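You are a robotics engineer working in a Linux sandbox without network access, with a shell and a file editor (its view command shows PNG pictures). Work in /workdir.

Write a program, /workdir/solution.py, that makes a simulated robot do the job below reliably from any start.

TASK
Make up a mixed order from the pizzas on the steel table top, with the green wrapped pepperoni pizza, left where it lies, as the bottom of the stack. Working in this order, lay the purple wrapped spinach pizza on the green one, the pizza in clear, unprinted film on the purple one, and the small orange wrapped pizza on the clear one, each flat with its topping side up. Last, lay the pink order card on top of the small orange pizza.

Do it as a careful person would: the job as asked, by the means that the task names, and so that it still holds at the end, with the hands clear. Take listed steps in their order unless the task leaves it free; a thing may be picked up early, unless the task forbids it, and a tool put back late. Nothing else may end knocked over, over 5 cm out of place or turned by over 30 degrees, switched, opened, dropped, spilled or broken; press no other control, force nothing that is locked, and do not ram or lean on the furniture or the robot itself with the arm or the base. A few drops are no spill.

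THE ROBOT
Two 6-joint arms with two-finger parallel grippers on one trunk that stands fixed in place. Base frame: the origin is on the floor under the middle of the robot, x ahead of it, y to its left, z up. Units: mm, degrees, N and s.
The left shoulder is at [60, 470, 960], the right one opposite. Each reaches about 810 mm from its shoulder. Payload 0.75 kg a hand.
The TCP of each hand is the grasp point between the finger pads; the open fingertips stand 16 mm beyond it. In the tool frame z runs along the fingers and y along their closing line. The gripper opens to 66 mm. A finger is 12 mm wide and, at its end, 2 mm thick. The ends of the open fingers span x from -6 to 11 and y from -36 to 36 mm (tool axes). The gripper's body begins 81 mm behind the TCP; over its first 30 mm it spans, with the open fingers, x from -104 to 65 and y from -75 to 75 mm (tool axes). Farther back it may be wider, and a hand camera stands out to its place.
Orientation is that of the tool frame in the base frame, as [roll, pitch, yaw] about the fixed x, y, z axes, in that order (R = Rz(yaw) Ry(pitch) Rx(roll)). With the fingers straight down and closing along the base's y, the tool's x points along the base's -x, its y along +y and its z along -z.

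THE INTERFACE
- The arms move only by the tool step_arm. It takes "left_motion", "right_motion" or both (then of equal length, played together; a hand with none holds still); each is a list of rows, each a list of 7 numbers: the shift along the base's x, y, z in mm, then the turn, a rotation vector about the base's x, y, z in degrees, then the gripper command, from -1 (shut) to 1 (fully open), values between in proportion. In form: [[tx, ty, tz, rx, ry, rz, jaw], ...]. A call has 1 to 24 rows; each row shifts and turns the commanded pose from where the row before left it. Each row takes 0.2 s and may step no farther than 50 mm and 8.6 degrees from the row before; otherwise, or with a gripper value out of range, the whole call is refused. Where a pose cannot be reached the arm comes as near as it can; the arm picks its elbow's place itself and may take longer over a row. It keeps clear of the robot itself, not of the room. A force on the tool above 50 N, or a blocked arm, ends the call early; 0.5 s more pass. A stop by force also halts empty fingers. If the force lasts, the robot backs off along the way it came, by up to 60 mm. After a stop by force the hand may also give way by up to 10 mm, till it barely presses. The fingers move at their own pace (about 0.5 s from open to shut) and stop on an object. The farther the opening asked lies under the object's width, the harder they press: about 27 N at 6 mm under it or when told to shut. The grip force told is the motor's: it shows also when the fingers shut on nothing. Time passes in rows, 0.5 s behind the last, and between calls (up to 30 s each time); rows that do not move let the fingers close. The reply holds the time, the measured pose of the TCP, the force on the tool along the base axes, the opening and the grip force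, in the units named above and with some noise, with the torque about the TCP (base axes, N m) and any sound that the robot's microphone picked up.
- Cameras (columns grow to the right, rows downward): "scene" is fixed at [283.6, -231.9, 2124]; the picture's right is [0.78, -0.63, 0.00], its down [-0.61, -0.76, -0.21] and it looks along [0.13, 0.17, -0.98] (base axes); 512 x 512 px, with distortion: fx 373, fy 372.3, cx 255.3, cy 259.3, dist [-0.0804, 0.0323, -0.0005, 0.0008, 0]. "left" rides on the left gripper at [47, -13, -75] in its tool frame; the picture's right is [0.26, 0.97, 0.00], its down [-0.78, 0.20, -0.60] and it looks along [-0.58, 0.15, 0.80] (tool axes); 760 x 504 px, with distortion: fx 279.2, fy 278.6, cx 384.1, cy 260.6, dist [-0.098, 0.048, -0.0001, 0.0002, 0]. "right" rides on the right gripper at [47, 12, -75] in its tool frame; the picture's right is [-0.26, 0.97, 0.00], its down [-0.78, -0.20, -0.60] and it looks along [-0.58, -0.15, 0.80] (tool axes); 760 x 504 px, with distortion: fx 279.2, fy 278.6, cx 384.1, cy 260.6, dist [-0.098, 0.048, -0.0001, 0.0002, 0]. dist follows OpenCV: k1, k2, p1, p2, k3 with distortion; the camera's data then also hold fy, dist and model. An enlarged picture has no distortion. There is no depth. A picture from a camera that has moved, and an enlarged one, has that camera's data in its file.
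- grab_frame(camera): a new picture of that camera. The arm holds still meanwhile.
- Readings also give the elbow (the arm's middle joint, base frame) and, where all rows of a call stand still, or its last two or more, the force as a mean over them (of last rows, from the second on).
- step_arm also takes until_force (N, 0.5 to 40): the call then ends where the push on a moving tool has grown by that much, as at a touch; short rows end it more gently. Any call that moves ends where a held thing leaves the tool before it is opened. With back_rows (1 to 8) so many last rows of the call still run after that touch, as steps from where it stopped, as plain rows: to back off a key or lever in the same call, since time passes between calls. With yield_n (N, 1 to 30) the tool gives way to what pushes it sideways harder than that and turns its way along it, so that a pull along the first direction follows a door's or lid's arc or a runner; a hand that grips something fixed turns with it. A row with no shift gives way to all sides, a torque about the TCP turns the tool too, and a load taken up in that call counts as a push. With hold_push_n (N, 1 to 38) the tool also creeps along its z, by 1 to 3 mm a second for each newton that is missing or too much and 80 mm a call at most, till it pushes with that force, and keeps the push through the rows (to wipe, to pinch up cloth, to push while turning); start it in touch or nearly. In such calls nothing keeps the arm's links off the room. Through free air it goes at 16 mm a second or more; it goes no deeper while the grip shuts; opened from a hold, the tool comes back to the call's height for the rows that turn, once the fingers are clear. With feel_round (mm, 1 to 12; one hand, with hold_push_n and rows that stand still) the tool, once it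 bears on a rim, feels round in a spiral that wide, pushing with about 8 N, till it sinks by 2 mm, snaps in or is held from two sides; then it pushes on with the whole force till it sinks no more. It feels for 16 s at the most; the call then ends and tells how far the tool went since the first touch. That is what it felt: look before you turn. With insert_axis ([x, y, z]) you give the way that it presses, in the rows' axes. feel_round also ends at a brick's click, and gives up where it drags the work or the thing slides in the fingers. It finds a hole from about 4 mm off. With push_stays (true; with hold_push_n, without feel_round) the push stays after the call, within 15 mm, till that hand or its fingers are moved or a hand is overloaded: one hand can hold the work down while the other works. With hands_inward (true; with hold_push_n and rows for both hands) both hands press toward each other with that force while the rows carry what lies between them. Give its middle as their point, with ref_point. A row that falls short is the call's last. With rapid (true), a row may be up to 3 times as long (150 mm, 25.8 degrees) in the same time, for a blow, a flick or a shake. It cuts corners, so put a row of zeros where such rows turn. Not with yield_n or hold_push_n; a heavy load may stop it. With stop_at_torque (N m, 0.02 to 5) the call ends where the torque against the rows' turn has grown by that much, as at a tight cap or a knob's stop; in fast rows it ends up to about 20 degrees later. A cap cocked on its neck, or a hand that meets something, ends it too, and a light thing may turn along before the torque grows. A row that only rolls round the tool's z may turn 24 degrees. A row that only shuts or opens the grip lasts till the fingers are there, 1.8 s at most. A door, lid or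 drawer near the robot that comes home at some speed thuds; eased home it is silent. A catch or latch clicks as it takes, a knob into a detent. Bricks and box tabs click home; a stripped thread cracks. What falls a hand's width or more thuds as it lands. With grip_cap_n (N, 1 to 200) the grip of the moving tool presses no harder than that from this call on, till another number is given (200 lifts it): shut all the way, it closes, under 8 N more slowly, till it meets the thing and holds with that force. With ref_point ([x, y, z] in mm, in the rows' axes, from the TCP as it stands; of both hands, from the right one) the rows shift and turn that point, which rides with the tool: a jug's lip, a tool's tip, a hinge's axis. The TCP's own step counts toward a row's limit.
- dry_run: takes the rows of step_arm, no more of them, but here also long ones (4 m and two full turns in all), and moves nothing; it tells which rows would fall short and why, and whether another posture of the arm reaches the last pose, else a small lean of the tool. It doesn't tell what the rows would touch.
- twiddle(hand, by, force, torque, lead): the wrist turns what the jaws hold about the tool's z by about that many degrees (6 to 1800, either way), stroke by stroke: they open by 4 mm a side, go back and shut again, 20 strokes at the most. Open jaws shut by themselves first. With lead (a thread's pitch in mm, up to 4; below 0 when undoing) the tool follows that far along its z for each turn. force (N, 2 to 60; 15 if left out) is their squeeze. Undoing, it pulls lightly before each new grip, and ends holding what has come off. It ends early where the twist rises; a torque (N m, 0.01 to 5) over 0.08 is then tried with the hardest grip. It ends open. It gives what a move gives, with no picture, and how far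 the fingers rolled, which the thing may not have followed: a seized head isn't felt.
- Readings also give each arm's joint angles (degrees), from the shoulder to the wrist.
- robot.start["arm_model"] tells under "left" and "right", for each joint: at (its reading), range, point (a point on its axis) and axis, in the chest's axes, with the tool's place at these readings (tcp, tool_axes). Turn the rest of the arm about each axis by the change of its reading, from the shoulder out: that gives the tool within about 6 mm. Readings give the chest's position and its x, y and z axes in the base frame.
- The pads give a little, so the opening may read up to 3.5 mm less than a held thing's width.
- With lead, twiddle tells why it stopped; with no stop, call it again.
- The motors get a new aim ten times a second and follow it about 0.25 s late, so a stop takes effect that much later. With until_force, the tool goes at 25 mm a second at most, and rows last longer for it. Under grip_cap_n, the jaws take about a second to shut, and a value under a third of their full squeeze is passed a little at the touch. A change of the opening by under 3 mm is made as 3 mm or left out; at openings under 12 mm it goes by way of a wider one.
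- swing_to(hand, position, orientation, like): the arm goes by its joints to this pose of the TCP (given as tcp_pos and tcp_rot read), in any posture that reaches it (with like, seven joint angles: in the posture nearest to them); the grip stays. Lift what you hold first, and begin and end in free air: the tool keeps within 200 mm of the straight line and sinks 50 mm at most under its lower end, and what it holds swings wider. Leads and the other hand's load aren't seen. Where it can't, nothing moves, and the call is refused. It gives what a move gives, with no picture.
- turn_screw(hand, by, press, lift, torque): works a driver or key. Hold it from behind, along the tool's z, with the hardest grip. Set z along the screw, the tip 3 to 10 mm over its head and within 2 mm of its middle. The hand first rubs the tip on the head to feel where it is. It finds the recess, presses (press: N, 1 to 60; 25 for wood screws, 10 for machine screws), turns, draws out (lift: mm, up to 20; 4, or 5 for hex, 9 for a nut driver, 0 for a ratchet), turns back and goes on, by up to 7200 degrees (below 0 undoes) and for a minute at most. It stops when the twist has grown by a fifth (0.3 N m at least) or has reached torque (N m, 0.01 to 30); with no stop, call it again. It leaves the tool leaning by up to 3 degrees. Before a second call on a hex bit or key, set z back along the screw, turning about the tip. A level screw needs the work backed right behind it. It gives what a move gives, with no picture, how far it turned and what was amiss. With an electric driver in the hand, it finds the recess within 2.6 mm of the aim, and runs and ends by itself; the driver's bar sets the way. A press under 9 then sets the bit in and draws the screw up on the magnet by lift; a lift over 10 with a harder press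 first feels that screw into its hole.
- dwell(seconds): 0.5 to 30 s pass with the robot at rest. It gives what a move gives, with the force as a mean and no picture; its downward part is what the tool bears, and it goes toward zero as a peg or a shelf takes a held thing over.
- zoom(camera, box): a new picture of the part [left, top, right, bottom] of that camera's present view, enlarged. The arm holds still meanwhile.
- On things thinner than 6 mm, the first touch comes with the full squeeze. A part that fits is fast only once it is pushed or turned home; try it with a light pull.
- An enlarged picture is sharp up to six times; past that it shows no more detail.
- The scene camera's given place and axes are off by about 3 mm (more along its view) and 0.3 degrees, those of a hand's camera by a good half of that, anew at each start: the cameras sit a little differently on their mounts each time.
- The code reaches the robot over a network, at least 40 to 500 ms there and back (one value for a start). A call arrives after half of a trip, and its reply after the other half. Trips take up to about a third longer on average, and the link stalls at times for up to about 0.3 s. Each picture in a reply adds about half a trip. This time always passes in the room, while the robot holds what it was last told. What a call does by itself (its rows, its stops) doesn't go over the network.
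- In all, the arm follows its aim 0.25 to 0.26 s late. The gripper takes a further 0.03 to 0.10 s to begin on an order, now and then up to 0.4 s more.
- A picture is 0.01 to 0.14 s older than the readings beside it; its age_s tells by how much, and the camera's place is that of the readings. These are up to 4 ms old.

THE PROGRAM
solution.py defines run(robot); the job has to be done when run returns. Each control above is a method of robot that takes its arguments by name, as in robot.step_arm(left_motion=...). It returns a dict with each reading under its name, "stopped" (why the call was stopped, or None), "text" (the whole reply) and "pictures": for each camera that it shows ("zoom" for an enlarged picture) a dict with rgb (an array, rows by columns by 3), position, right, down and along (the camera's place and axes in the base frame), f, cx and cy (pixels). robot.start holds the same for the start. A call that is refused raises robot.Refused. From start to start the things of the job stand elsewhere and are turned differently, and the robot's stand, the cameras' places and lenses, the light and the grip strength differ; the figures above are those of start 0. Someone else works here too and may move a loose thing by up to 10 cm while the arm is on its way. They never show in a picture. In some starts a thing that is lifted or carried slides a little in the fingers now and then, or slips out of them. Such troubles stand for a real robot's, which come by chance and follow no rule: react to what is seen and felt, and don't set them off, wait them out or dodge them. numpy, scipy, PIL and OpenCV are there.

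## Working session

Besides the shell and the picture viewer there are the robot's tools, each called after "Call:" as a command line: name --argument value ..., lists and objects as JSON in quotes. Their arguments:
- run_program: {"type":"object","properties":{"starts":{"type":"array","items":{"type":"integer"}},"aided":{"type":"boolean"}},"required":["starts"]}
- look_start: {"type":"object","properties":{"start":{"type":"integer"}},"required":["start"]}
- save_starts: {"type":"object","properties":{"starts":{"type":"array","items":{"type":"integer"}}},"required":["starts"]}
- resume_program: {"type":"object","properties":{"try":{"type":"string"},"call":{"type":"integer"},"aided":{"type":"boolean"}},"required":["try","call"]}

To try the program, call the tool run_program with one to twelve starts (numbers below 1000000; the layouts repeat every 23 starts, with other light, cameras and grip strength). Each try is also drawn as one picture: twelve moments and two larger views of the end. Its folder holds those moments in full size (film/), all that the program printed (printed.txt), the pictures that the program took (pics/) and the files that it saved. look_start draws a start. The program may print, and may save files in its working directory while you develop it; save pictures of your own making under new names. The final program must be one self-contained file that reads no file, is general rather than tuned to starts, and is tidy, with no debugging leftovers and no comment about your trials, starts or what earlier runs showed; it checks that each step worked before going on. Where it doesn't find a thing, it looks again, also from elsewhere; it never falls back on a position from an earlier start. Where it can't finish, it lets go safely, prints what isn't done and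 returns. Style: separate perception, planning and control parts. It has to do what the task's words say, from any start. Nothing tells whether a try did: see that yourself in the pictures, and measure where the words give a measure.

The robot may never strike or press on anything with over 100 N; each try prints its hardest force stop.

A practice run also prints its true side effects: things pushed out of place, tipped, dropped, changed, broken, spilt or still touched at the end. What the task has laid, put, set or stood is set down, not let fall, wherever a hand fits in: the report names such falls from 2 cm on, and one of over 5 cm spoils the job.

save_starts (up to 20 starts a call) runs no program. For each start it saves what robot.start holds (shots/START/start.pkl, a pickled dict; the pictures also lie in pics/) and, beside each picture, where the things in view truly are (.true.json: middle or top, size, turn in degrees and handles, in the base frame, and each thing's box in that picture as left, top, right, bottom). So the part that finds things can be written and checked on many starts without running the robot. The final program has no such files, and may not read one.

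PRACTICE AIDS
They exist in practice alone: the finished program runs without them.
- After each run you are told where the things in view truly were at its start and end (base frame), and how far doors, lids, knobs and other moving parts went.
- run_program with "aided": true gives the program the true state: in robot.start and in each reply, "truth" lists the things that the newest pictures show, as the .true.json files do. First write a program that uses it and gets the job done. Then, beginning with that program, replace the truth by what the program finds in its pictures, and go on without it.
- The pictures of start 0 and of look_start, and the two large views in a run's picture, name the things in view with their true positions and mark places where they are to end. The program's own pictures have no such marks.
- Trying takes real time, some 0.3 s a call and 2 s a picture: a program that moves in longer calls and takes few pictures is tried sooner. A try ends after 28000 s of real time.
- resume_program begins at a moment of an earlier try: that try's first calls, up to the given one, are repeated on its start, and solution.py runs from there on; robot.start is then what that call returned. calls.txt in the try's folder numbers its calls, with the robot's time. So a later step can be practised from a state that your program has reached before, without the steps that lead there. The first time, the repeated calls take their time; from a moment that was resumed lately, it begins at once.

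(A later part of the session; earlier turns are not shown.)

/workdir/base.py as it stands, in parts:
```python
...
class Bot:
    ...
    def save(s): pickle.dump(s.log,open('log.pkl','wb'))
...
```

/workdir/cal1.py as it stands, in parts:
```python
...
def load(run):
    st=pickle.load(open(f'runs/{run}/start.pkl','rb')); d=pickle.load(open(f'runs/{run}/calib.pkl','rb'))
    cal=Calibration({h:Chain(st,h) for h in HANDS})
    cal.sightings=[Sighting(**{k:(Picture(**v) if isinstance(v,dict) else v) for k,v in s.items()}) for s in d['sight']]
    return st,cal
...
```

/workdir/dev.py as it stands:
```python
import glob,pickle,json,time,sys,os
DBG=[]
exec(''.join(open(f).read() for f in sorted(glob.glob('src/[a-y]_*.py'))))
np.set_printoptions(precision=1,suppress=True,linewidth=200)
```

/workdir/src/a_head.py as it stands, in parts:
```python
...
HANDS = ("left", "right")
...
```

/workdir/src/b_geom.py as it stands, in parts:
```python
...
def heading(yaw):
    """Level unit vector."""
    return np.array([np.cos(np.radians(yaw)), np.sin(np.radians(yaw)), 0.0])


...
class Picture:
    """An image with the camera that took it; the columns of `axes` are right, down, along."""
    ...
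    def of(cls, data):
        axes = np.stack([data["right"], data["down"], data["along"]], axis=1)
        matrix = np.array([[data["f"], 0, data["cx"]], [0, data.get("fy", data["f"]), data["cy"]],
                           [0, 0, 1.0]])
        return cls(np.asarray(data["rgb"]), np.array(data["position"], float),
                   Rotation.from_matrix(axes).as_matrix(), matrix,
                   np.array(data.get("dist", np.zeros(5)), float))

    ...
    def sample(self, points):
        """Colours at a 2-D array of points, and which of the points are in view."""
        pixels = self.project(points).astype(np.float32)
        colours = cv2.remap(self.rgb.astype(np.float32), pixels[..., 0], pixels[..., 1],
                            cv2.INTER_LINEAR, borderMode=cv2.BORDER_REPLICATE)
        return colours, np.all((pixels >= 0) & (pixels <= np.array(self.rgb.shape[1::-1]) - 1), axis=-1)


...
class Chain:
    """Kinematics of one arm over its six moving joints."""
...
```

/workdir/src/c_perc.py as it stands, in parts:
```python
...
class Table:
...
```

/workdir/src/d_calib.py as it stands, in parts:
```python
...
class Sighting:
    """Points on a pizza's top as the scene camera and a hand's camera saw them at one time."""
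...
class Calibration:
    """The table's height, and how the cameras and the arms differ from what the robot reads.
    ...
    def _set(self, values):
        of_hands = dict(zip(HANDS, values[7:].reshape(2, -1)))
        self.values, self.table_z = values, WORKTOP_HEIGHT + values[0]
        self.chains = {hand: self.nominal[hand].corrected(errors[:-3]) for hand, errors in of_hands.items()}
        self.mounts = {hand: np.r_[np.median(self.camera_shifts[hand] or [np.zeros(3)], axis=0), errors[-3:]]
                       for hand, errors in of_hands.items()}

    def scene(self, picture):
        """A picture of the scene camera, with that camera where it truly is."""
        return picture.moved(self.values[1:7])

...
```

```bash
cd /workdir && sed -n '/Done: lay the clear/,/Done: lay the orange/p' runs/010_start0/dev.txt | cut -c1-220 | head -30; ls runs/010_start0/pics/*.png | tail -22 | xargs -n1 basename | tr '\n' ' '; cat > mm.py <<'E'
import sys
from PIL import Image
run,size,*fs=sys.argv[1:]; size=int(size); n=min(len(fs),1600//size)
ims=[Image.open(f'runs/{run}/pics/{f}.png') for f in fs]; ims=[i.resize((size,size*i.height//i.width)) for i in ims]; H=max(i.height for i in ims)
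W=Image.new('RGB',(n*size,H*((len(fs)+n-1)//n)))
for i,im in enumerate(ims): W.paste(im,((i%n)*size,(i//n)*H))
W.save('pics/v.png')
E
```

```text
Done: lay the clear-wrapped pizza on the purple pizza.
seen clear-wrapped pizza [575.3 -93.3 947.5] R 143.2 (0.93,) ('err', [-3.7, 3.7, -0.5], 143.5, 'tilt', 0)
seen orange pizza [ 556.7 -398.8  906.7] R 126.4 (0.98,) ('err', [-3.3, 5.2, -2.3], 127.0, 'tilt', 1)
== pizza orange pizza off 306 overhang 38
  165 l T [ 376.   -6. 1096.] err [ 0.7 -1.5  2. ] q [ 73  15  95  83 -46  15] w 65.7 
  168 l s [ 358.  537. 1096.] err [ 2.8 -0.3 -3.4] q [-11 -48 160  -4 -20  89] w 65.7 
  168 l T [ 358.  537. 1096.] err [ 0.8 -0.4 -4.6] q [-12 -49 160  -6 -21  91] w 65.7 
  171 r T [ 391. -388.  908.] err [-0.2 -1.2  1.9] q [ 42  25 161  40 -97  97] w 66.0 
seen orange pizza [ 556.7 -398.7  906.8] R 126.4 (0.97,) ('err', [-3.3, 5.3, -2.2], 127.0, 'tilt', 1)
  174 r F [ 466. -393.  908.] err [-0.3  0.7 -1. ] q [ 27  25 150  25 -87  90] w 66.0 
gripped depth 35 width 21.3 of 21.5 force 27.4 [ 467.  -392.8  906.8] [('small', [561.0, -403.0, 909.0], 178.0, 1), ('order', [503.0, -556.0, 899.0], -92.0, 2)]
  176 r F [ 458. -392.  907.] err [-0.5 -1.3 -0. ] q [ 28  25 151  26 -89  90] w 21.3 
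  179 r T [ 410. -390.  911.] err [-1.  -0.7  0.6] q [ 37  25 159  34 -96  95] w 65.4 
seen clear-wrapped pizza [575.3 -93.3 947.5] R 143.2 (0.93,) ('err', [-3.7, 3.7, -0.5], 143.5, 'tilt', 0)
seen orange pizza [ 548.1 -399.5  906.8] R 126.4 (0.98,) ('err', [-3.9, 5.5, -2.2], 127.0, 'tilt', 1)
== pizza orange pizza off 307 overhang 47
  181 r T [ 382. -389.  908.] err [-0.1 -1.1 -0. ] q [ 44  26 163  42 -98  99] w 65.4 
seen orange pizza [ 548.  -399.5  906.8] R 126.4 (0.98,) ('err', [-4.0, 5.5, -2.2], 127.0, 'tilt', 1)
  184 r F [ 466. -394.  908.] err [-0.1  1.  -1.1] q [ 27  25 150  24 -87  90] w 65.4 
gripped depth 44 width 21.3 of 21.5 force 26.5 [ 467.1 -393.8  906.1] [('small', [552.0, -404.0, 907.0], 178.0, 0)]
  187 r F [ 467. -394.  924.] err [ 0.8 -2.3  1. ] q [ 26  20 150  25 -84  88] w 21.9 
seen orange pizza [ 547.8 -400.8  924.3] R 124.2 (0.9,) ('err', [-5.2, 6.2, 6.3], 127.0, 'tilt', 5)
held: width 21.3 -> 21.9 [ 1.6 -0.  -1.1]
  188 r T [ 468. -396.  925.] err [-0.5 -1.3  0.2] q [ 26  20 150  25 -84  88] w 21.9 
seen clear-wrapped pizza [575.4 -93.3 947.5] R 143.2 (0.93,) ('err', [-3.6, 3.7, -0.5], 143.5, 'tilt', 0)
  194 r T [ 428. -138.  988.] err [-0.1  0.9 -1. ] q [ 61  17 128  45 -68  67] w 21.9 
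seen orange pizza [ 507.  -116.5  986.7] R 124.5 (0.96,) ('err', [-4.0, 2.5, 7.7], 127.0, 'tilt', 5)
held: width 21.3 -> 21.9 [-2.7 -0.   1.7]
  196 r F [ 427. -134.  967.] err [-1.5  2.2  3.3] q [ 62  20 128  44 -70  70] w 21.3 
down [ 425.4 -131.7  970.8] [('wrapp', [581.0, -103.0, 929.0], 163.0, 0), ('wrapp', [580.0, -104.0, 907.0], 177.0, 0), ('clear', [579.0, -97.0, 948.0], 160.0, 0), ('small', [508.0, -113.0, 969.0], -162.0, 1)]
187_zoom.png 190_zoom.png 197_zoom.png 200_zoom.png 204_zoom.png 211_zoom.png 213_zoom.png 220_zoom.png 222_zoom.png 224_zoom.png 230_scene.png 231_scene.png 233_zoom.png 235_scene.png 236_scene.png 238_zoom.png 240_scene.png 241_scene.png 243_zoom.png 245_scene.png 246_scene.png 248_zoom.png 
```

```bash
cd /workdir && ls runs/010_start0/pics/1[78]*.png; python3 mm.py 010_start0 512 187_zoom 190_zoom 197_zoom
```

```text
runs/010_start0/pics/176_zoom.png
runs/010_start0/pics/185_zoom.png
runs/010_start0/pics/187_zoom.png
```

View /workdir/pics/v.png

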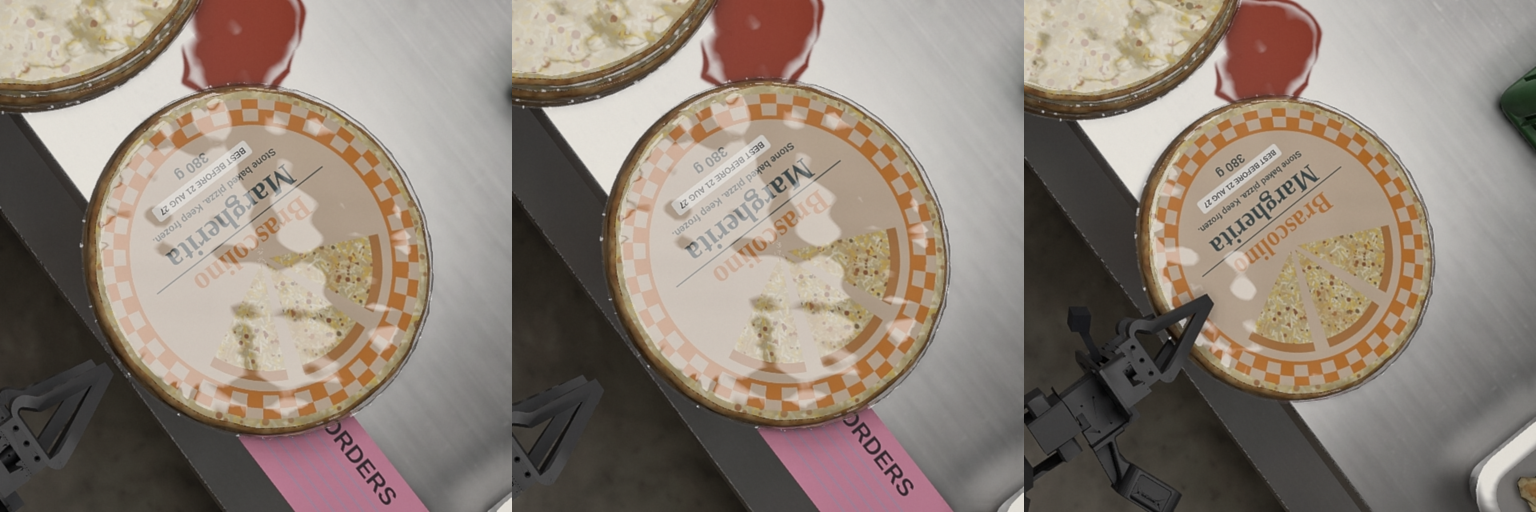

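```bash
cd /workdir && for r in 010_start5 010_start14 010_start1 010_start0; do echo $r; grep -B1 -E '^held|^gripped' runs/$r/dev.txt | grep -E '^seen|^gripped|^held' | sed -E "s/^seen (\S+) .*(R [0-9.]+).*'tilt', (.*)/\1 \2 tilt \3/; s/^(gripped.*force [0-9.]+).*/\n\1/" | tr '\n' ' ' | sed 's/gripped/\ngripped/g'; echo; done;  sed -n '/Done: lay the orange/,$p' runs/010_start5/dev.txt | cut -c1-260 | tail -n +5
```

```text
010_start5
 
gripped depth 52 width 21.4 of 21.9 force 29.9 purple R 148.7 tilt 0) held: width 21.4 -> 21.4 [0.  0.  0.3] purple R 148.6 tilt 1) held: width 21.4 -> 21.4 [-0.4 -0.  -0.5]  
gripped depth 51 width 16.4 of 16.7 force 29.9 clear-wrapped R 145.0 tilt 0) held: width 16.4 -> 16.4 [1.2 0.  0.4] clear-wrapped R 144.5 tilt 1) held: width 16.4 -> 16.4 [-1.3 -0.  -0.7]  
gripped depth 36 width 21.4 of 21.8 force 30.1  
gripped depth 44 width 21.4 of 21.8 force 29.9 orange R 128.1 tilt 1) held: width 21.4 -> 21.4 [ 0.6 -0.   0.6] orange R 128.0 tilt 1) held: width 21.4 -> 21.4 [-0.  -0.   0.4] 
010_start14
 
gripped depth 38 width 18.9 of 19.7 force 30.8  
gripped depth 47 width 19.2 of 19.7 force 31.1 purple R 133.7 tilt 0) held: width 19.2 -> 19.2 [ 0.6 -0.  -0.1] purple R 133.8 tilt 1) held: width 19.2 -> 19.2 [1.  0.  0.2]  
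gripped depth 26 width 22.0 of 15.0 force 30.5  
gripped depth 44 width 17.8 of 15.0 force 30.6 clear-wrapped R 130.4 tilt 1) held: width 17.8 -> 14.3 [ 1.4 -0.   1.3] clear-wrapped R 130.1 tilt 0) held: width 17.8 -> 14.3 [-0.8 -0.  -0.6]  
gripped depth 36 width 18.9 of 19.7 force 31.1 orange R 115.3 tilt 1) held: width 18.9 -> 18.9 [ 0.1 -0.   0.5] orange R 115.2 tilt 1) held: width 18.9 -> 18.9 [ 0.9 -0.   0.2] 
010_start1
 
gripped depth 40 width 22.0 of 22.3 force 25.0  
gripped depth 51 width 22.0 of 22.3 force 25.3 purple R 150.7 tilt 2) held: width 22.0 -> 22.1 [ 0.9 -0.   0.4] purple R 150.2 tilt 3) held: width 22.0 -> 22.4 [-10.7  -0.   -0.5]  
gripped depth 52 width 16.7 of 17.0 force 25.1 clear-wrapped R 146.2 tilt 3) held: width 16.7 -> 16.9 [ 1.   0.  -1.2] clear-wrapped R 143.3 tilt 7) held: width 16.7 -> 18.1 [-9.7 -0.1 -0.6] 
010_start0
 
gripped depth 52 width 21.3 of 21.7 force 26.9 purple R 145.1 tilt 4) held: width 21.3 -> 21.9 [ 4.  0. -2.] purple R 147.1 tilt 1) held: width 21.3 -> 21.3 [-14.2  -0.1   3.1]  
gripped depth 50 width 16.2 of 16.6 force 26.6 clear-wrapped R 142.2 tilt 5) held: width 16.2 -> 16.5 [ 6.5  0.1 -3.9] clear-wrapped R 142.0 tilt 3) held: width 16.2 -> 16.5 [-5.5  0.   2.3]  
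gripped depth 35 width 21.3 of 21.5 force 27.4  
gripped depth 44 width 21.3 of 21.5 force 26.5 orange R 124.2 tilt 5) held: width 21.3 -> 21.9 [ 1.6 -0.  -1.1] orange R 124.5 tilt 5) held: width 21.3 -> 21.9 [-2.7 -0.   1.7] 
== card off 467 overhang 1.1
  234 r T [ 359. -528. 1107.] err [ 0.2 -0.   0.4] q [-11 -51 158  -1 -16  88] w 14.3 
  236 r s [ 622. -500. 1109.] err [-0.8 -1.5 -7. ] q [-3 21 55 -1 74 -3] w 14.3 
  239 r T [ 618. -500.  937.] err [-0.1  2.2 -2.3] q [-3 23 85 -1 43 -3] w 14.3 
  241 r F [ 618. -500.  912.] err [ 0.5 -2.2  3.7] q [-3 24 88 -1 39 -3] w 14.3 
  242 r F [ 598. -501.  912.] err [ 2.  -0.4  3.9] q [-4 20 93 -1 36 -3] w 14.3 
  244 r F [ 600. -502.  942.] err [ 0.  -0.8 -0.9] q [-4 19 90 -1 41 -3] w 14.3 
seen orange pizza [634.6 -34.5 978.4] R 128.1 (0.99,) ('err', [-0.4, 2.5, -0.6], 128.5, 'tilt', 0)
seen nothing [1.22, ('share', 0.99), ('card', array([1., 1.]), 0.78, array([182., 118., 148.]))]
  248 r T [ 600. -503. 1107.] err [ 0.8 -1.9 -0.8] q [-4 17 61 -1 72 -3] w 65.7 
  251 r s [ 359. -529. 1107.] err [ 2.4  0.2 -6.4] q [-11 -50 158  -2 -16  88] w 65.7 
  252 r T [ 359. -529. 1107.] err [ 0.3 -0.4 -2. ] q [-12 -50 158  -2 -16  88] w 65.7 
seen card [ 606.7 -501.3  907.1]  (array([1., 1.]), 1.0) ('err', [-0.3, 1.7, -2.9], 63.5, 'tilt', 0)
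== card off 467 overhang 4.3
  254 r T [ 359. -529. 1107.] err [ 0.1 -0.1  0.3] q [-12 -51 157  -3 -16  89] w 14.3 
  257 r s [ 619. -500. 1109.] err [-0.8 -1.1 -7.3] q [-3 20 56 -1 73 -3] w 14.3 
  259 r T [ 615. -500.  937.] err [0.  0.9 0.7] q [-3 22 86 -2 42 -3] w 14.3 
  261 r F [ 615. -500.  912.] err [ 0.6 -0.4  4. ] q [-3 23 89 -1 38 -3] w 14.3 
  263 r F [ 598. -501.  912.] err [2.7 0.6 4.1] q [-4 20 93  0 36 -4] w 14.3 
  264 r F [ 601. -501.  942.] err [-0.1 -0.6 -2.4] q [-4 19 90  0 41 -4] w 14.3 
seen orange pizza [634.6 -34.5 978.4] R 128.1 (0.99,) ('err', [-0.4, 2.5, -0.6], 128.5, 'tilt', 0)
seen nothing [1.22, ('share', 0.99), ('card', array([1., 1.]), 0.73, array([182., 118., 147.]))]
  268 r T [ 601. -501. 1107.] err [-0.6  1.3 -1. ] q [-3 16 62 -1 72 -3] w 65.7 
  271 r s [ 359. -529. 1107.] err [ 2.5 -0.1 -5.8] q [-11 -50 157  -1 -15  87] w 65.7 
  272 r T [ 359. -529. 1107.] err [ 1.1 -0.2 -1.8] q [-12 -50 158  -3 -17  89] w 65.7 
seen card [ 603.3 -501.4  907.1]  (array([1., 1.]), 1.0) ('err', [-0.7, 1.6, -2.9], 63.5, 'tilt', 0)
== card off 467 overhang 7.7
  275 r T [ 360. -529. 1107.] err [ 0.6 -1.2 -2.8] q [-12 -50 158  -6 -16  92] w 13.9 
  278 r s [ 615. -500. 1109.] err [-1.5 -0.8 -6.6] q [-3 19 58 -1 72 -3] w 13.9 
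  280 r T [ 611. -500.  937.] err [-0.9 -0.8 -1.4] q [-3 21 88 -1 42 -3] w 13.9 
  282 r F [ 611. -500.  912.] err [0.4 0.5 2.9] q [-3 23 90 -1 38 -3] w 13.9 
  283 r F [ 598. -501.  912.] err [1.3 0.3 4.1] q [-3 20 94 -1 36 -3] w 13.9 
  285 r F [ 600. -501.  942.] err [ 0.5  0.1 -1.6] q [-3 18 91 -1 40 -3] w 13.9 
seen orange pizza [634.6 -34.5 978.4] R 128.1 (0.99,) ('err', [-0.4, 2.5, -0.6], 128.5, 'tilt', 0)
seen nothing [1.22, ('share', 0.99), ('card', array([1., 1.]), 0.71, array([182., 118., 147.]))]
  289 r T [ 600. -501. 1107.] err [-1.2  0.1 -1. ] q [-3 16 63 -1 71 -3] w 66.0 
  291 r s [ 359. -529. 1107.] err [ 2.6  0.  -6.2] q [-12 -50 157  -5 -16  90] w 66.0 
  292 r T [ 359. -529. 1107.] err [ 0.6  1.5 -1. ] q [-11 -51 158  -2 -16  88] w 66.0 
seen card [ 600.7 -501.5  907.1]  (array([1., 1.]), 1.0) ('err', [-0.3, 1.5, -2.9], 63.5, 'tilt', 0)
== card off 468 overhang 10.3
  295 r T [ 360. -527. 1107.] err [ 0.5  0.4 -0.6] q [-11 -51 157  -1 -16  88] w 13.6 
  298 r s [ 613. -500. 1109.] err [-0.9 -0.9 -6.8] q [-3 19 59 -1 72 -2] w 13.6 
  300 r T [ 609. -500.  937.] err [1.2 0.4 0.3] q [-3 21 88 -2 42 -3] w 13.6 
  302 r F [ 609. -500.  912.] err [0.8 0.1 3. ] q [-3 22 90 -1 38 -3] w 13.6 
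  303 r F [ 598. -501.  912.] err [0.9 0.8 4. ] q [-3 20 94  0 36 -3] w 13.6 
  305 r F [ 599. -500.  942.] err [ 0.1 -0.2  0.2] q [-4 18 91  0 41 -3] w 13.6 
seen orange pizza [634.6 -34.5 978.4] R 128.1 (0.99,) ('err', [-0.4, 2.5, -0.6], 128.5, 'tilt', 0)
seen nothing [1.22, ('share', 0.99), ('card', array([1., 1.]), 0.7, array([181., 118., 147.]))]
  309 r T [ 599. -500. 1107.] err [ 0.   1.4 -1.3] q [-3 16 63 -1 71 -2] w 66.0 
  312 r s [ 359. -529. 1107.] err [ 2.6 -0.2 -6.1] q [-11 -50 157  -2 -16  88] w 66.0 
  312 r T [ 359. -529. 1107.] err [-0.  -2.2 -1.3] q [-12 -50 158   0 -16  87] w 66.0 
seen card [ 598.5 -501.6  907.1]  (array([1., 1.]), 1.0) ('err', [-0.5, 1.4, -2.9], 63.5, 'tilt', 0)
== card off 468 overhang 12.4
  315 r T [ 359. -531. 1107.] err [ 0.2 -1.3  1.3] q [-12 -51 157  -3 -16  90] w 14.6 
  318 r s [ 611. -500. 1109.] err [-1.1 -1.  -6.7] q [-3 18 60 -1 72 -3] w 14.6 
  320 r T [ 607. -500.  937.] err [-0.3  2.5 -1.2] q [-3 20 89 -1 42 -3] w 14.6 
  322 r F [ 607. -500.  912.] err [ 0.6 -0.4  2.7] q [-3 22 91 -1 37 -3] w 14.6 
  323 r F [ 598. -501.  912.] err [2.7 0.1 4.1] q [-3 20 93 -1 36 -3] w 14.6 
  325 r F [ 601. -501.  942.] err [ 0.3 -0.6 -1.2] q [-3 19 91 -1 40 -3] w 14.6 
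seen orange pizza [634.6 -34.5 978.4] R 128.1 (0.99,) ('err', [-0.4, 2.5, -0.6], 128.5, 'tilt', 0)
seen nothing [1.22, ('share', 0.99), ('card', array([1., 1.]), 0.67, array([181., 117., 146.]))]
  329 r T [ 601. -501. 1107.] err [ 0.3  1.8 -0.8] q [-3 16 62 -1 72 -3] w 65.7 
  332 r s [ 359. -529. 1107.] err [ 2.4  0.5 -6. ] q [-11 -50 158  -1 -16  88] w 65.7 
  333 r T [ 359. -529. 1107.] err [-0.1 -0.7 -0.4] q [-11 -51 158  -1 -16  87] w 65.7 
seen card [ 597.7 -501.6  907.1]  (array([1., 1.]), 1.0) ('err', [-0.3, 1.4, -2.9], 63.5, 'tilt', 0)
== card off 468 overhang 13.1
  336 r T [ 359. -529. 1107.] err [ 0.5 -0.6  1.9] q [-12 -51 157  -1 -16  88] w 13.9 
  338 r s [ 610. -501. 1109.] err [-1.2 -1.3 -6.7] q [-3 18 60 -1 72 -3] w 13.9 
  341 r T [ 606. -500.  937.] err [-0.3  1.6 -0.1] q [-3 20 89 -1 42 -3] w 13.9 
  342 r F [ 606. -500.  912.] err [ 0.3 -1.4  3.6] q [-3 22 91 -1 38 -3] w 13.9 
  344 r F [ 598. -501.  912.] err [ 2.  -0.7  4.1] q [-4 20 93 -1 36 -3] w 13.9 
  346 r F [ 600. -502.  942.] err [ 0.8  0.1 -0.2] q [-4 18 91 -1 40 -3] w 13.9 
seen orange pizza [634.6 -34.5 978.4] R 128.1 (0.99,) ('err', [-0.4, 2.5, -0.6], 128.5, 'tilt', 0)
seen nothing [1.22, ('share', 0.99), ('card', array([1., 1.]), 0.67, array([181., 118., 146.]))]
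  350 r T [ 601. -501. 1107.] err [ 1.7  1.8 -0.6] q [-3 17 62  0 71 -3] w 65.7 
  352 r s [ 359. -529. 1107.] err [ 2.8 -0.3 -6. ] q [-11 -50 158  -1 -16  87] w 65.7 
  353 r T [ 359. -529. 1107.] err [-0.4  0.1 -0.8] q [-12 -51 158  -3 -16  89] w 65.7 
seen card [ 596.8 -501.5  907.1]  (array([1., 1.]), 1.0) ('err', [-0.2, 1.5, -2.9], 63.5, 'tilt', 0)
== card off 468 overhang 14.1
  357 r T [ 519. -506.  909.] err [0.7 2.5 0.3] q [-11  27 141 -16 -77  90] w 65.7 
seen card [ 596.9 -500.8  909.1]  (array([1., 1.]), 1.0) ('err', [-0.1, 2.2, -0.9], 63.5, 'tilt', 0)
  360 r F [ 569. -503.  909.] err [ 1.4 -0.9  0.2] q [ -9  30 130 -14 -70  91] w 65.7 
pinched depth 10 width 1.2 [ 570.9 -503.2  909.7] [('order', [598.0, -503.0, 910.0], -86.0, 3)]
  363 r F [ 596. -502.  922.] err [ 1.  -0.1  0.8] q [ -8  30 125 -14 -65  93] w 1.2 
seen card [ 624.2 -498.4  922.5]  (array([1., 1.]), 0.98) ('err', [-0.8, 2.6, 0.5], 63.5, 'tilt', 1)
  373 r T [ 615.  -40. 1059.] err [ 0.6 -0.1  1. ] q [ 46  39  50 131 -42 -36] w 1.2 
  375 r F [ 615.  -40. 1022.] err [ 2.1 -1.5 -1.4] q [ 46  40  57 125 -38 -29] w 1.2 
dip [ 617.3  -42.  1021. ] [('wrapp', [637.0, -39.0, 941.0], 164.0, 0), ('wrapp', [638.0, -40.0, 919.0], -176.0, 0), ('clear', [635.0, -39.0, 960.0], -19.0, 0), ('small', [647.0, -23.0, 979.0], -162.0, 0), ('order', [641.0, -37.0, 1007.0], -77.0, 26)]
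opened [ 617.3  -41.9 1020.5] [('wrapp', [637.0, -39.0, 941.0], 164.0, 0), ('wrapp', [638.0, -40.0, 919.0], -176.0, 0), ('clear', [635.0, -39.0, 960.0], -19.0, 0), ('small', [647.0, -23.0, 979.0], -162.0, 0), ('order', [639.0, -38.0, 1001.0], -77.0, 17)]
  382 r F [ 618.  -40. 1003.] err [ 1.3 -1.   0.5] q [ 44  50  34 151 -56 -54] w 24.2 
down [ 619.3  -40.9 1003.9] [('wrapp', [637.0, -39.0, 941.0], 164.0, 0), ('wrapp', [638.0, -40.0, 919.0], -176.0, 0), ('clear', [635.0, -39.0, 960.0], -19.0, 0), ('small', [647.0, -23.0, 979.0], -162.0, 0), ('order', [644.0, -37.0, 994.0], -78.0, 4)]
  385 r F [ 589.  -46. 1043.] err [-0.8  1.1  0.2] q [ 46  41  42 150 -58 -52] w 24.2 
seen orange pizza [645.2 -20.4 978.4] R 128.2 (0.89,) ('err', [-0.8, 2.6, -0.6], 128.5, 'tilt', 0)
  388 r T [ 588.  -45. 1077.] err [-1.1  1.3  0.7] q [ 46  44  29 153 -66 -57] w 65.7 
  392 r s [ 359. -529. 1107.] err [ 2.5  0.3 -4. ] q [-11 -50 158  -2 -17  88] w 65.7 
  393 r T [ 359. -529. 1107.] err [ 0.3 -1.1 -3.8] q [-12 -50 158  -2 -16  89] w 65.7 
seen card [642.5 -34.2 907.1]  (array([1.1, 1.1]), 0.99) ('err', [-0.5, 2.8, -84.9], 63.5, 'tilt', 0)
== card off 15 overhang -50.4
Done: lay the order card on the orange pizza.
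```

```bash
cd /workdir && ls runs/010_start5/pics/*.png | tail -42 | xargs -n1 basename | tr '\n' ' '; echo; ls runs/010_start14/pics/*.png | tail -32 | xargs -n1 basename | tr '\n' ' ';  sed -n '/Done: lay the orange/,$p' runs/010_start14/dev.txt | grep -E '^==| F |^pinch' | cut -c1-160; grep -E '^table' runs/010*/dev.txt
```

```text
199_zoom.png 202_zoom.png 205_zoom.png 213_zoom.png 215_zoom.png 222_zoom.png 224_zoom.png 226_zoom.png 230_scene.png 231_zoom.png 241_zoom.png 243_zoom.png 248_scene.png 249_zoom.png 258_zoom.png 261_zoom.png 266_scene.png 267_zoom.png 276_zoom.png 278_zoom.png 284_scene.png 285_zoom.png 294_zoom.png 296_zoom.png 302_scene.png 303_zoom.png 312_zoom.png 314_zoom.png 320_scene.png 321_zoom.png 330_zoom.png 332_zoom.png 338_scene.png 339_zoom.png 342_zoom.png 348_zoom.png 354_right.png 359_right.png 362_zoom.png 368_scene.png 369_zoom.png 371_zoom.png 
172_zoom.png 176_zoom.png 179_zoom.png 187_zoom.png 189_zoom.png 196_zoom.png 197_zoom.png 199_zoom.png 201_zoom.png 209_zoom.png 215_zoom.png 218_zoom.png 222_zoom.png 229_zoom.png 231_zoom.png 238_zoom.png 240_zoom.png 242_zoom.png 248_scene.png 249_zoom.png 258_zoom.png 261_zoom.png 266_scene.png 267_zoom.png 270_zoom.png 276_zoom.png 282_right.png 287_right.png 291_zoom.png 297_scene.png 298_zoom.png 300_zoom.png == card off 485 overhang -8.1
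  297 r F [ 537. -626.  908.] err [ 2.8 -0.4  2.6] q [-20  22  88   5  56  -2] w 13.6 
  300 r F [ 506. -623.  908.] err [ 2.7 -1.2  3.5] q [-21  16  96   6  53  -3] w 13.6 
  301 r F [ 509. -624.  938.] err [ 0.1 -1.2 -1.2] q [-21  15  93   6  58  -3] w 13.6 
== card off 484 overhang 21.2
  318 r F [ 476. -616.  906.] err [-0.1 -0.7 -0.2] q [-34  26 144 -22 -80  93] w 65.5 
pinched depth 16 width 1.4 [ 476.6 -616.4  905.5] [('order', [496.0, -616.0, 907.0], -94.0, 0)]
  322 r F [ 501. -619.  918.] err [-0.1  1.3 -0.2] q [-31  24 140 -20 -75  95] w 1.4 
  335 r F [ 597. -147. 1011.] err [-0.6  0.8 -2.1] q [ 39  24  86 115 -33  -7] w 1.4 
  342 r F [ 600. -147.  992.] err [-0.2  0.8  1. ] q [ 37  28  74 147 -42 -38] w 24.1 
  347 r F [ 563. -150. 1032.] err [-0.8  1.8 -1.8] q [ 40  21  78 147 -47 -37] w 24.1 
== card off 2 overhang -39.5
runs/010_start0/dev.txt:table [497.2  57.  896. ] -3.599259008262199
runs/010_start1/dev.txt:table [530.6  13.3 891.7] 2.202467947320913
runs/010_start14/dev.txt:table [542.1  24.5 904.3] -5.636244318887343
runs/010_start5/dev.txt:table [534.8 111.4 907.1] 3.473161602961465
```

```bash
cd /workdir && cp runs/010_start14/pics/249_zoom.png runs/010_start5/pics/x1.png; cp runs/010_start14/pics/267_zoom.png runs/010_start5/pics/x2.png; python3 mm.py 010_start5 512 231_zoom 243_zoom 342_zoom x1 x2 354_right; rm runs/010_start5/pics/x?.png
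```

```text
(no output)
```

View /workdir/pics/v.png

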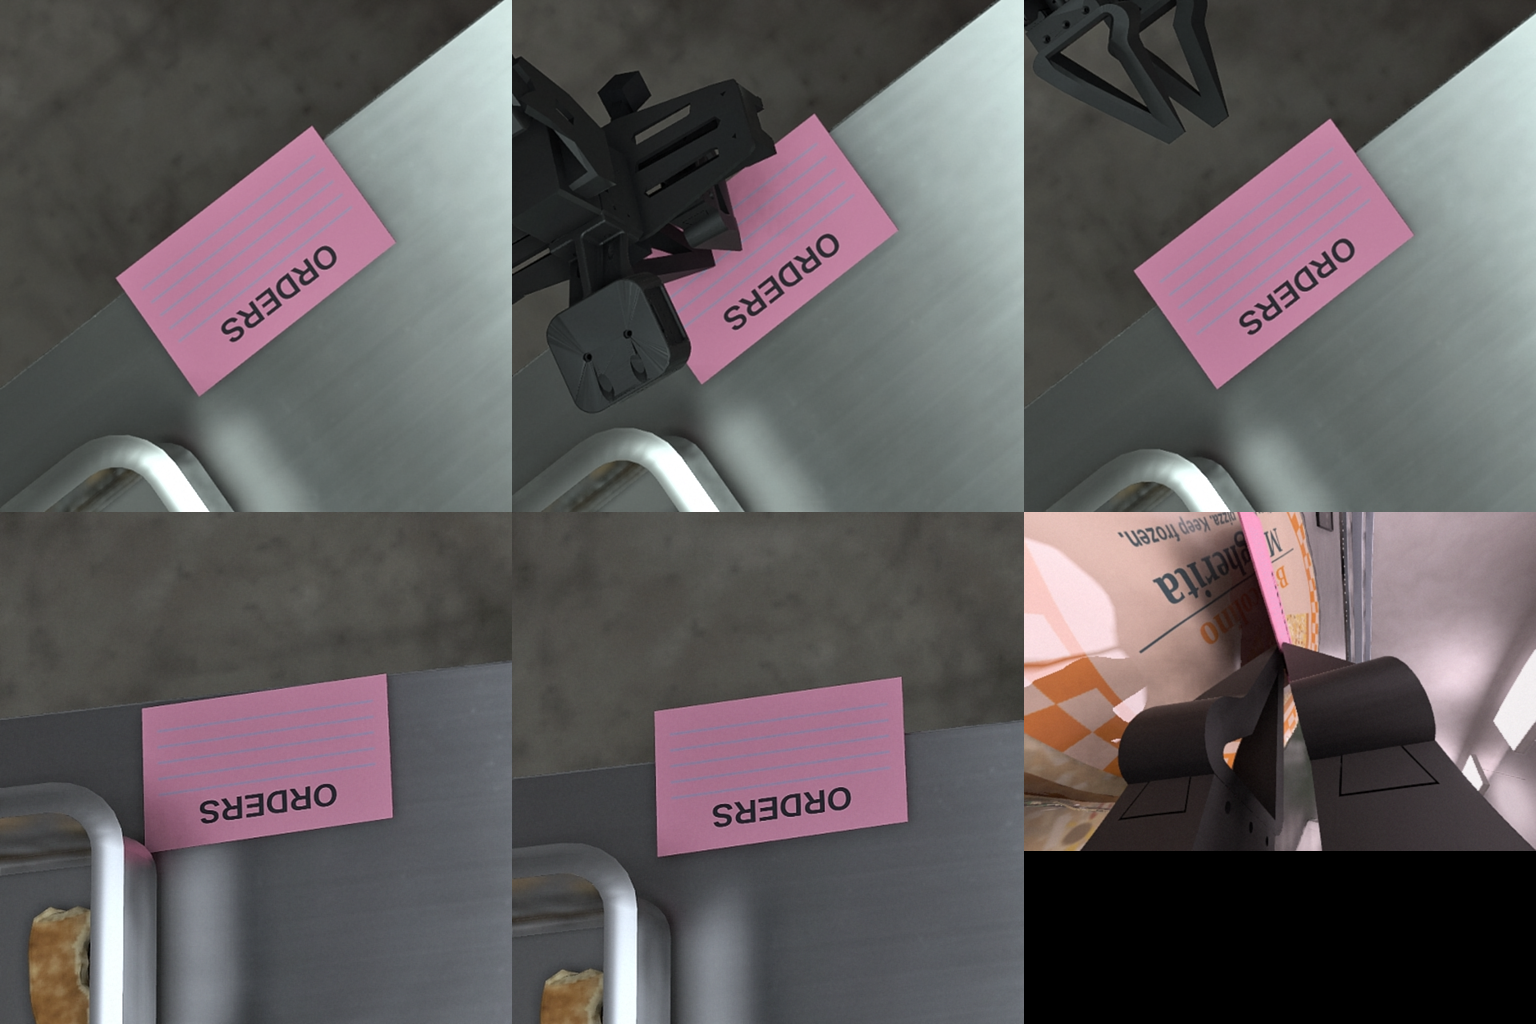

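```bash
cd /workdir && cat > rl.py <<'E'
exec(open('dev.py').read())
from PIL import Image
import re
def rcal(run):
    st=pickle.load(open(f'runs/{run}/start.pkl','rb')); d=pickle.load(open(f'runs/{run}/calib.pkl','rb'))
    cal=Calibration({h:Chain(st,h) for h in HANDS}); cal.camera_shifts=d['shifts']; cal._set(d['values'])
    cal.sightings=[Sighting(**{k:(Picture(**v) if isinstance(v,dict) else v) for k,v in s.items()}) for s in d['sight']]
    return st,cal
def rpic(f):
    d=json.load(open(f[:-3]+'json')); d['rgb']=np.array(Image.open(f).convert('RGB')); return Picture.of(d)
def rtable(run):
    v=[float(x) for x in re.findall(r'-?[\d.]+',[l for l in open(f'runs/{run}/dev.txt') if l.startswith('table')][0])]
    return Table(np.array(v[:3]),heading(v[3]))
E
cat > e_edge.py <<'E'
exec(open('rl.py').read())
out=[]
for run in sys.argv[1:]:
    st,cal=rcal(run); tb=rtable(run); fs=sorted(glob.glob(f'runs/{run}/pics/*.png')); sc=[f for f in fs if 'scene' in f]
    i=fs.index(sc[2]); j=fs.index(sc[3]) if len(sc)>3 else i
    P=tb.point+tb.along*np.arange(-800,700,1.)[None,:,None]+tb.inward*np.arange(25,-25,-.25)[:,None,None]
    im=cal.scene(rpic(sc[2])).sample(P)[0]
    for f in fs[i+1:i+5]+fs[j+1:j+2]:
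        c,v=cal.scene(rpic(f)).sample(P); im[v]=c[v]
    im[100,::6]=(255,0,0); out+=[im,im[:5]*0]
Image.fromarray(np.concatenate(out).astype(np.uint8)).save('pics/v.png')
E
python3 e_edge.py 010_start0 010_start1 010_start5 010_start14
```

```text
(no output)
```

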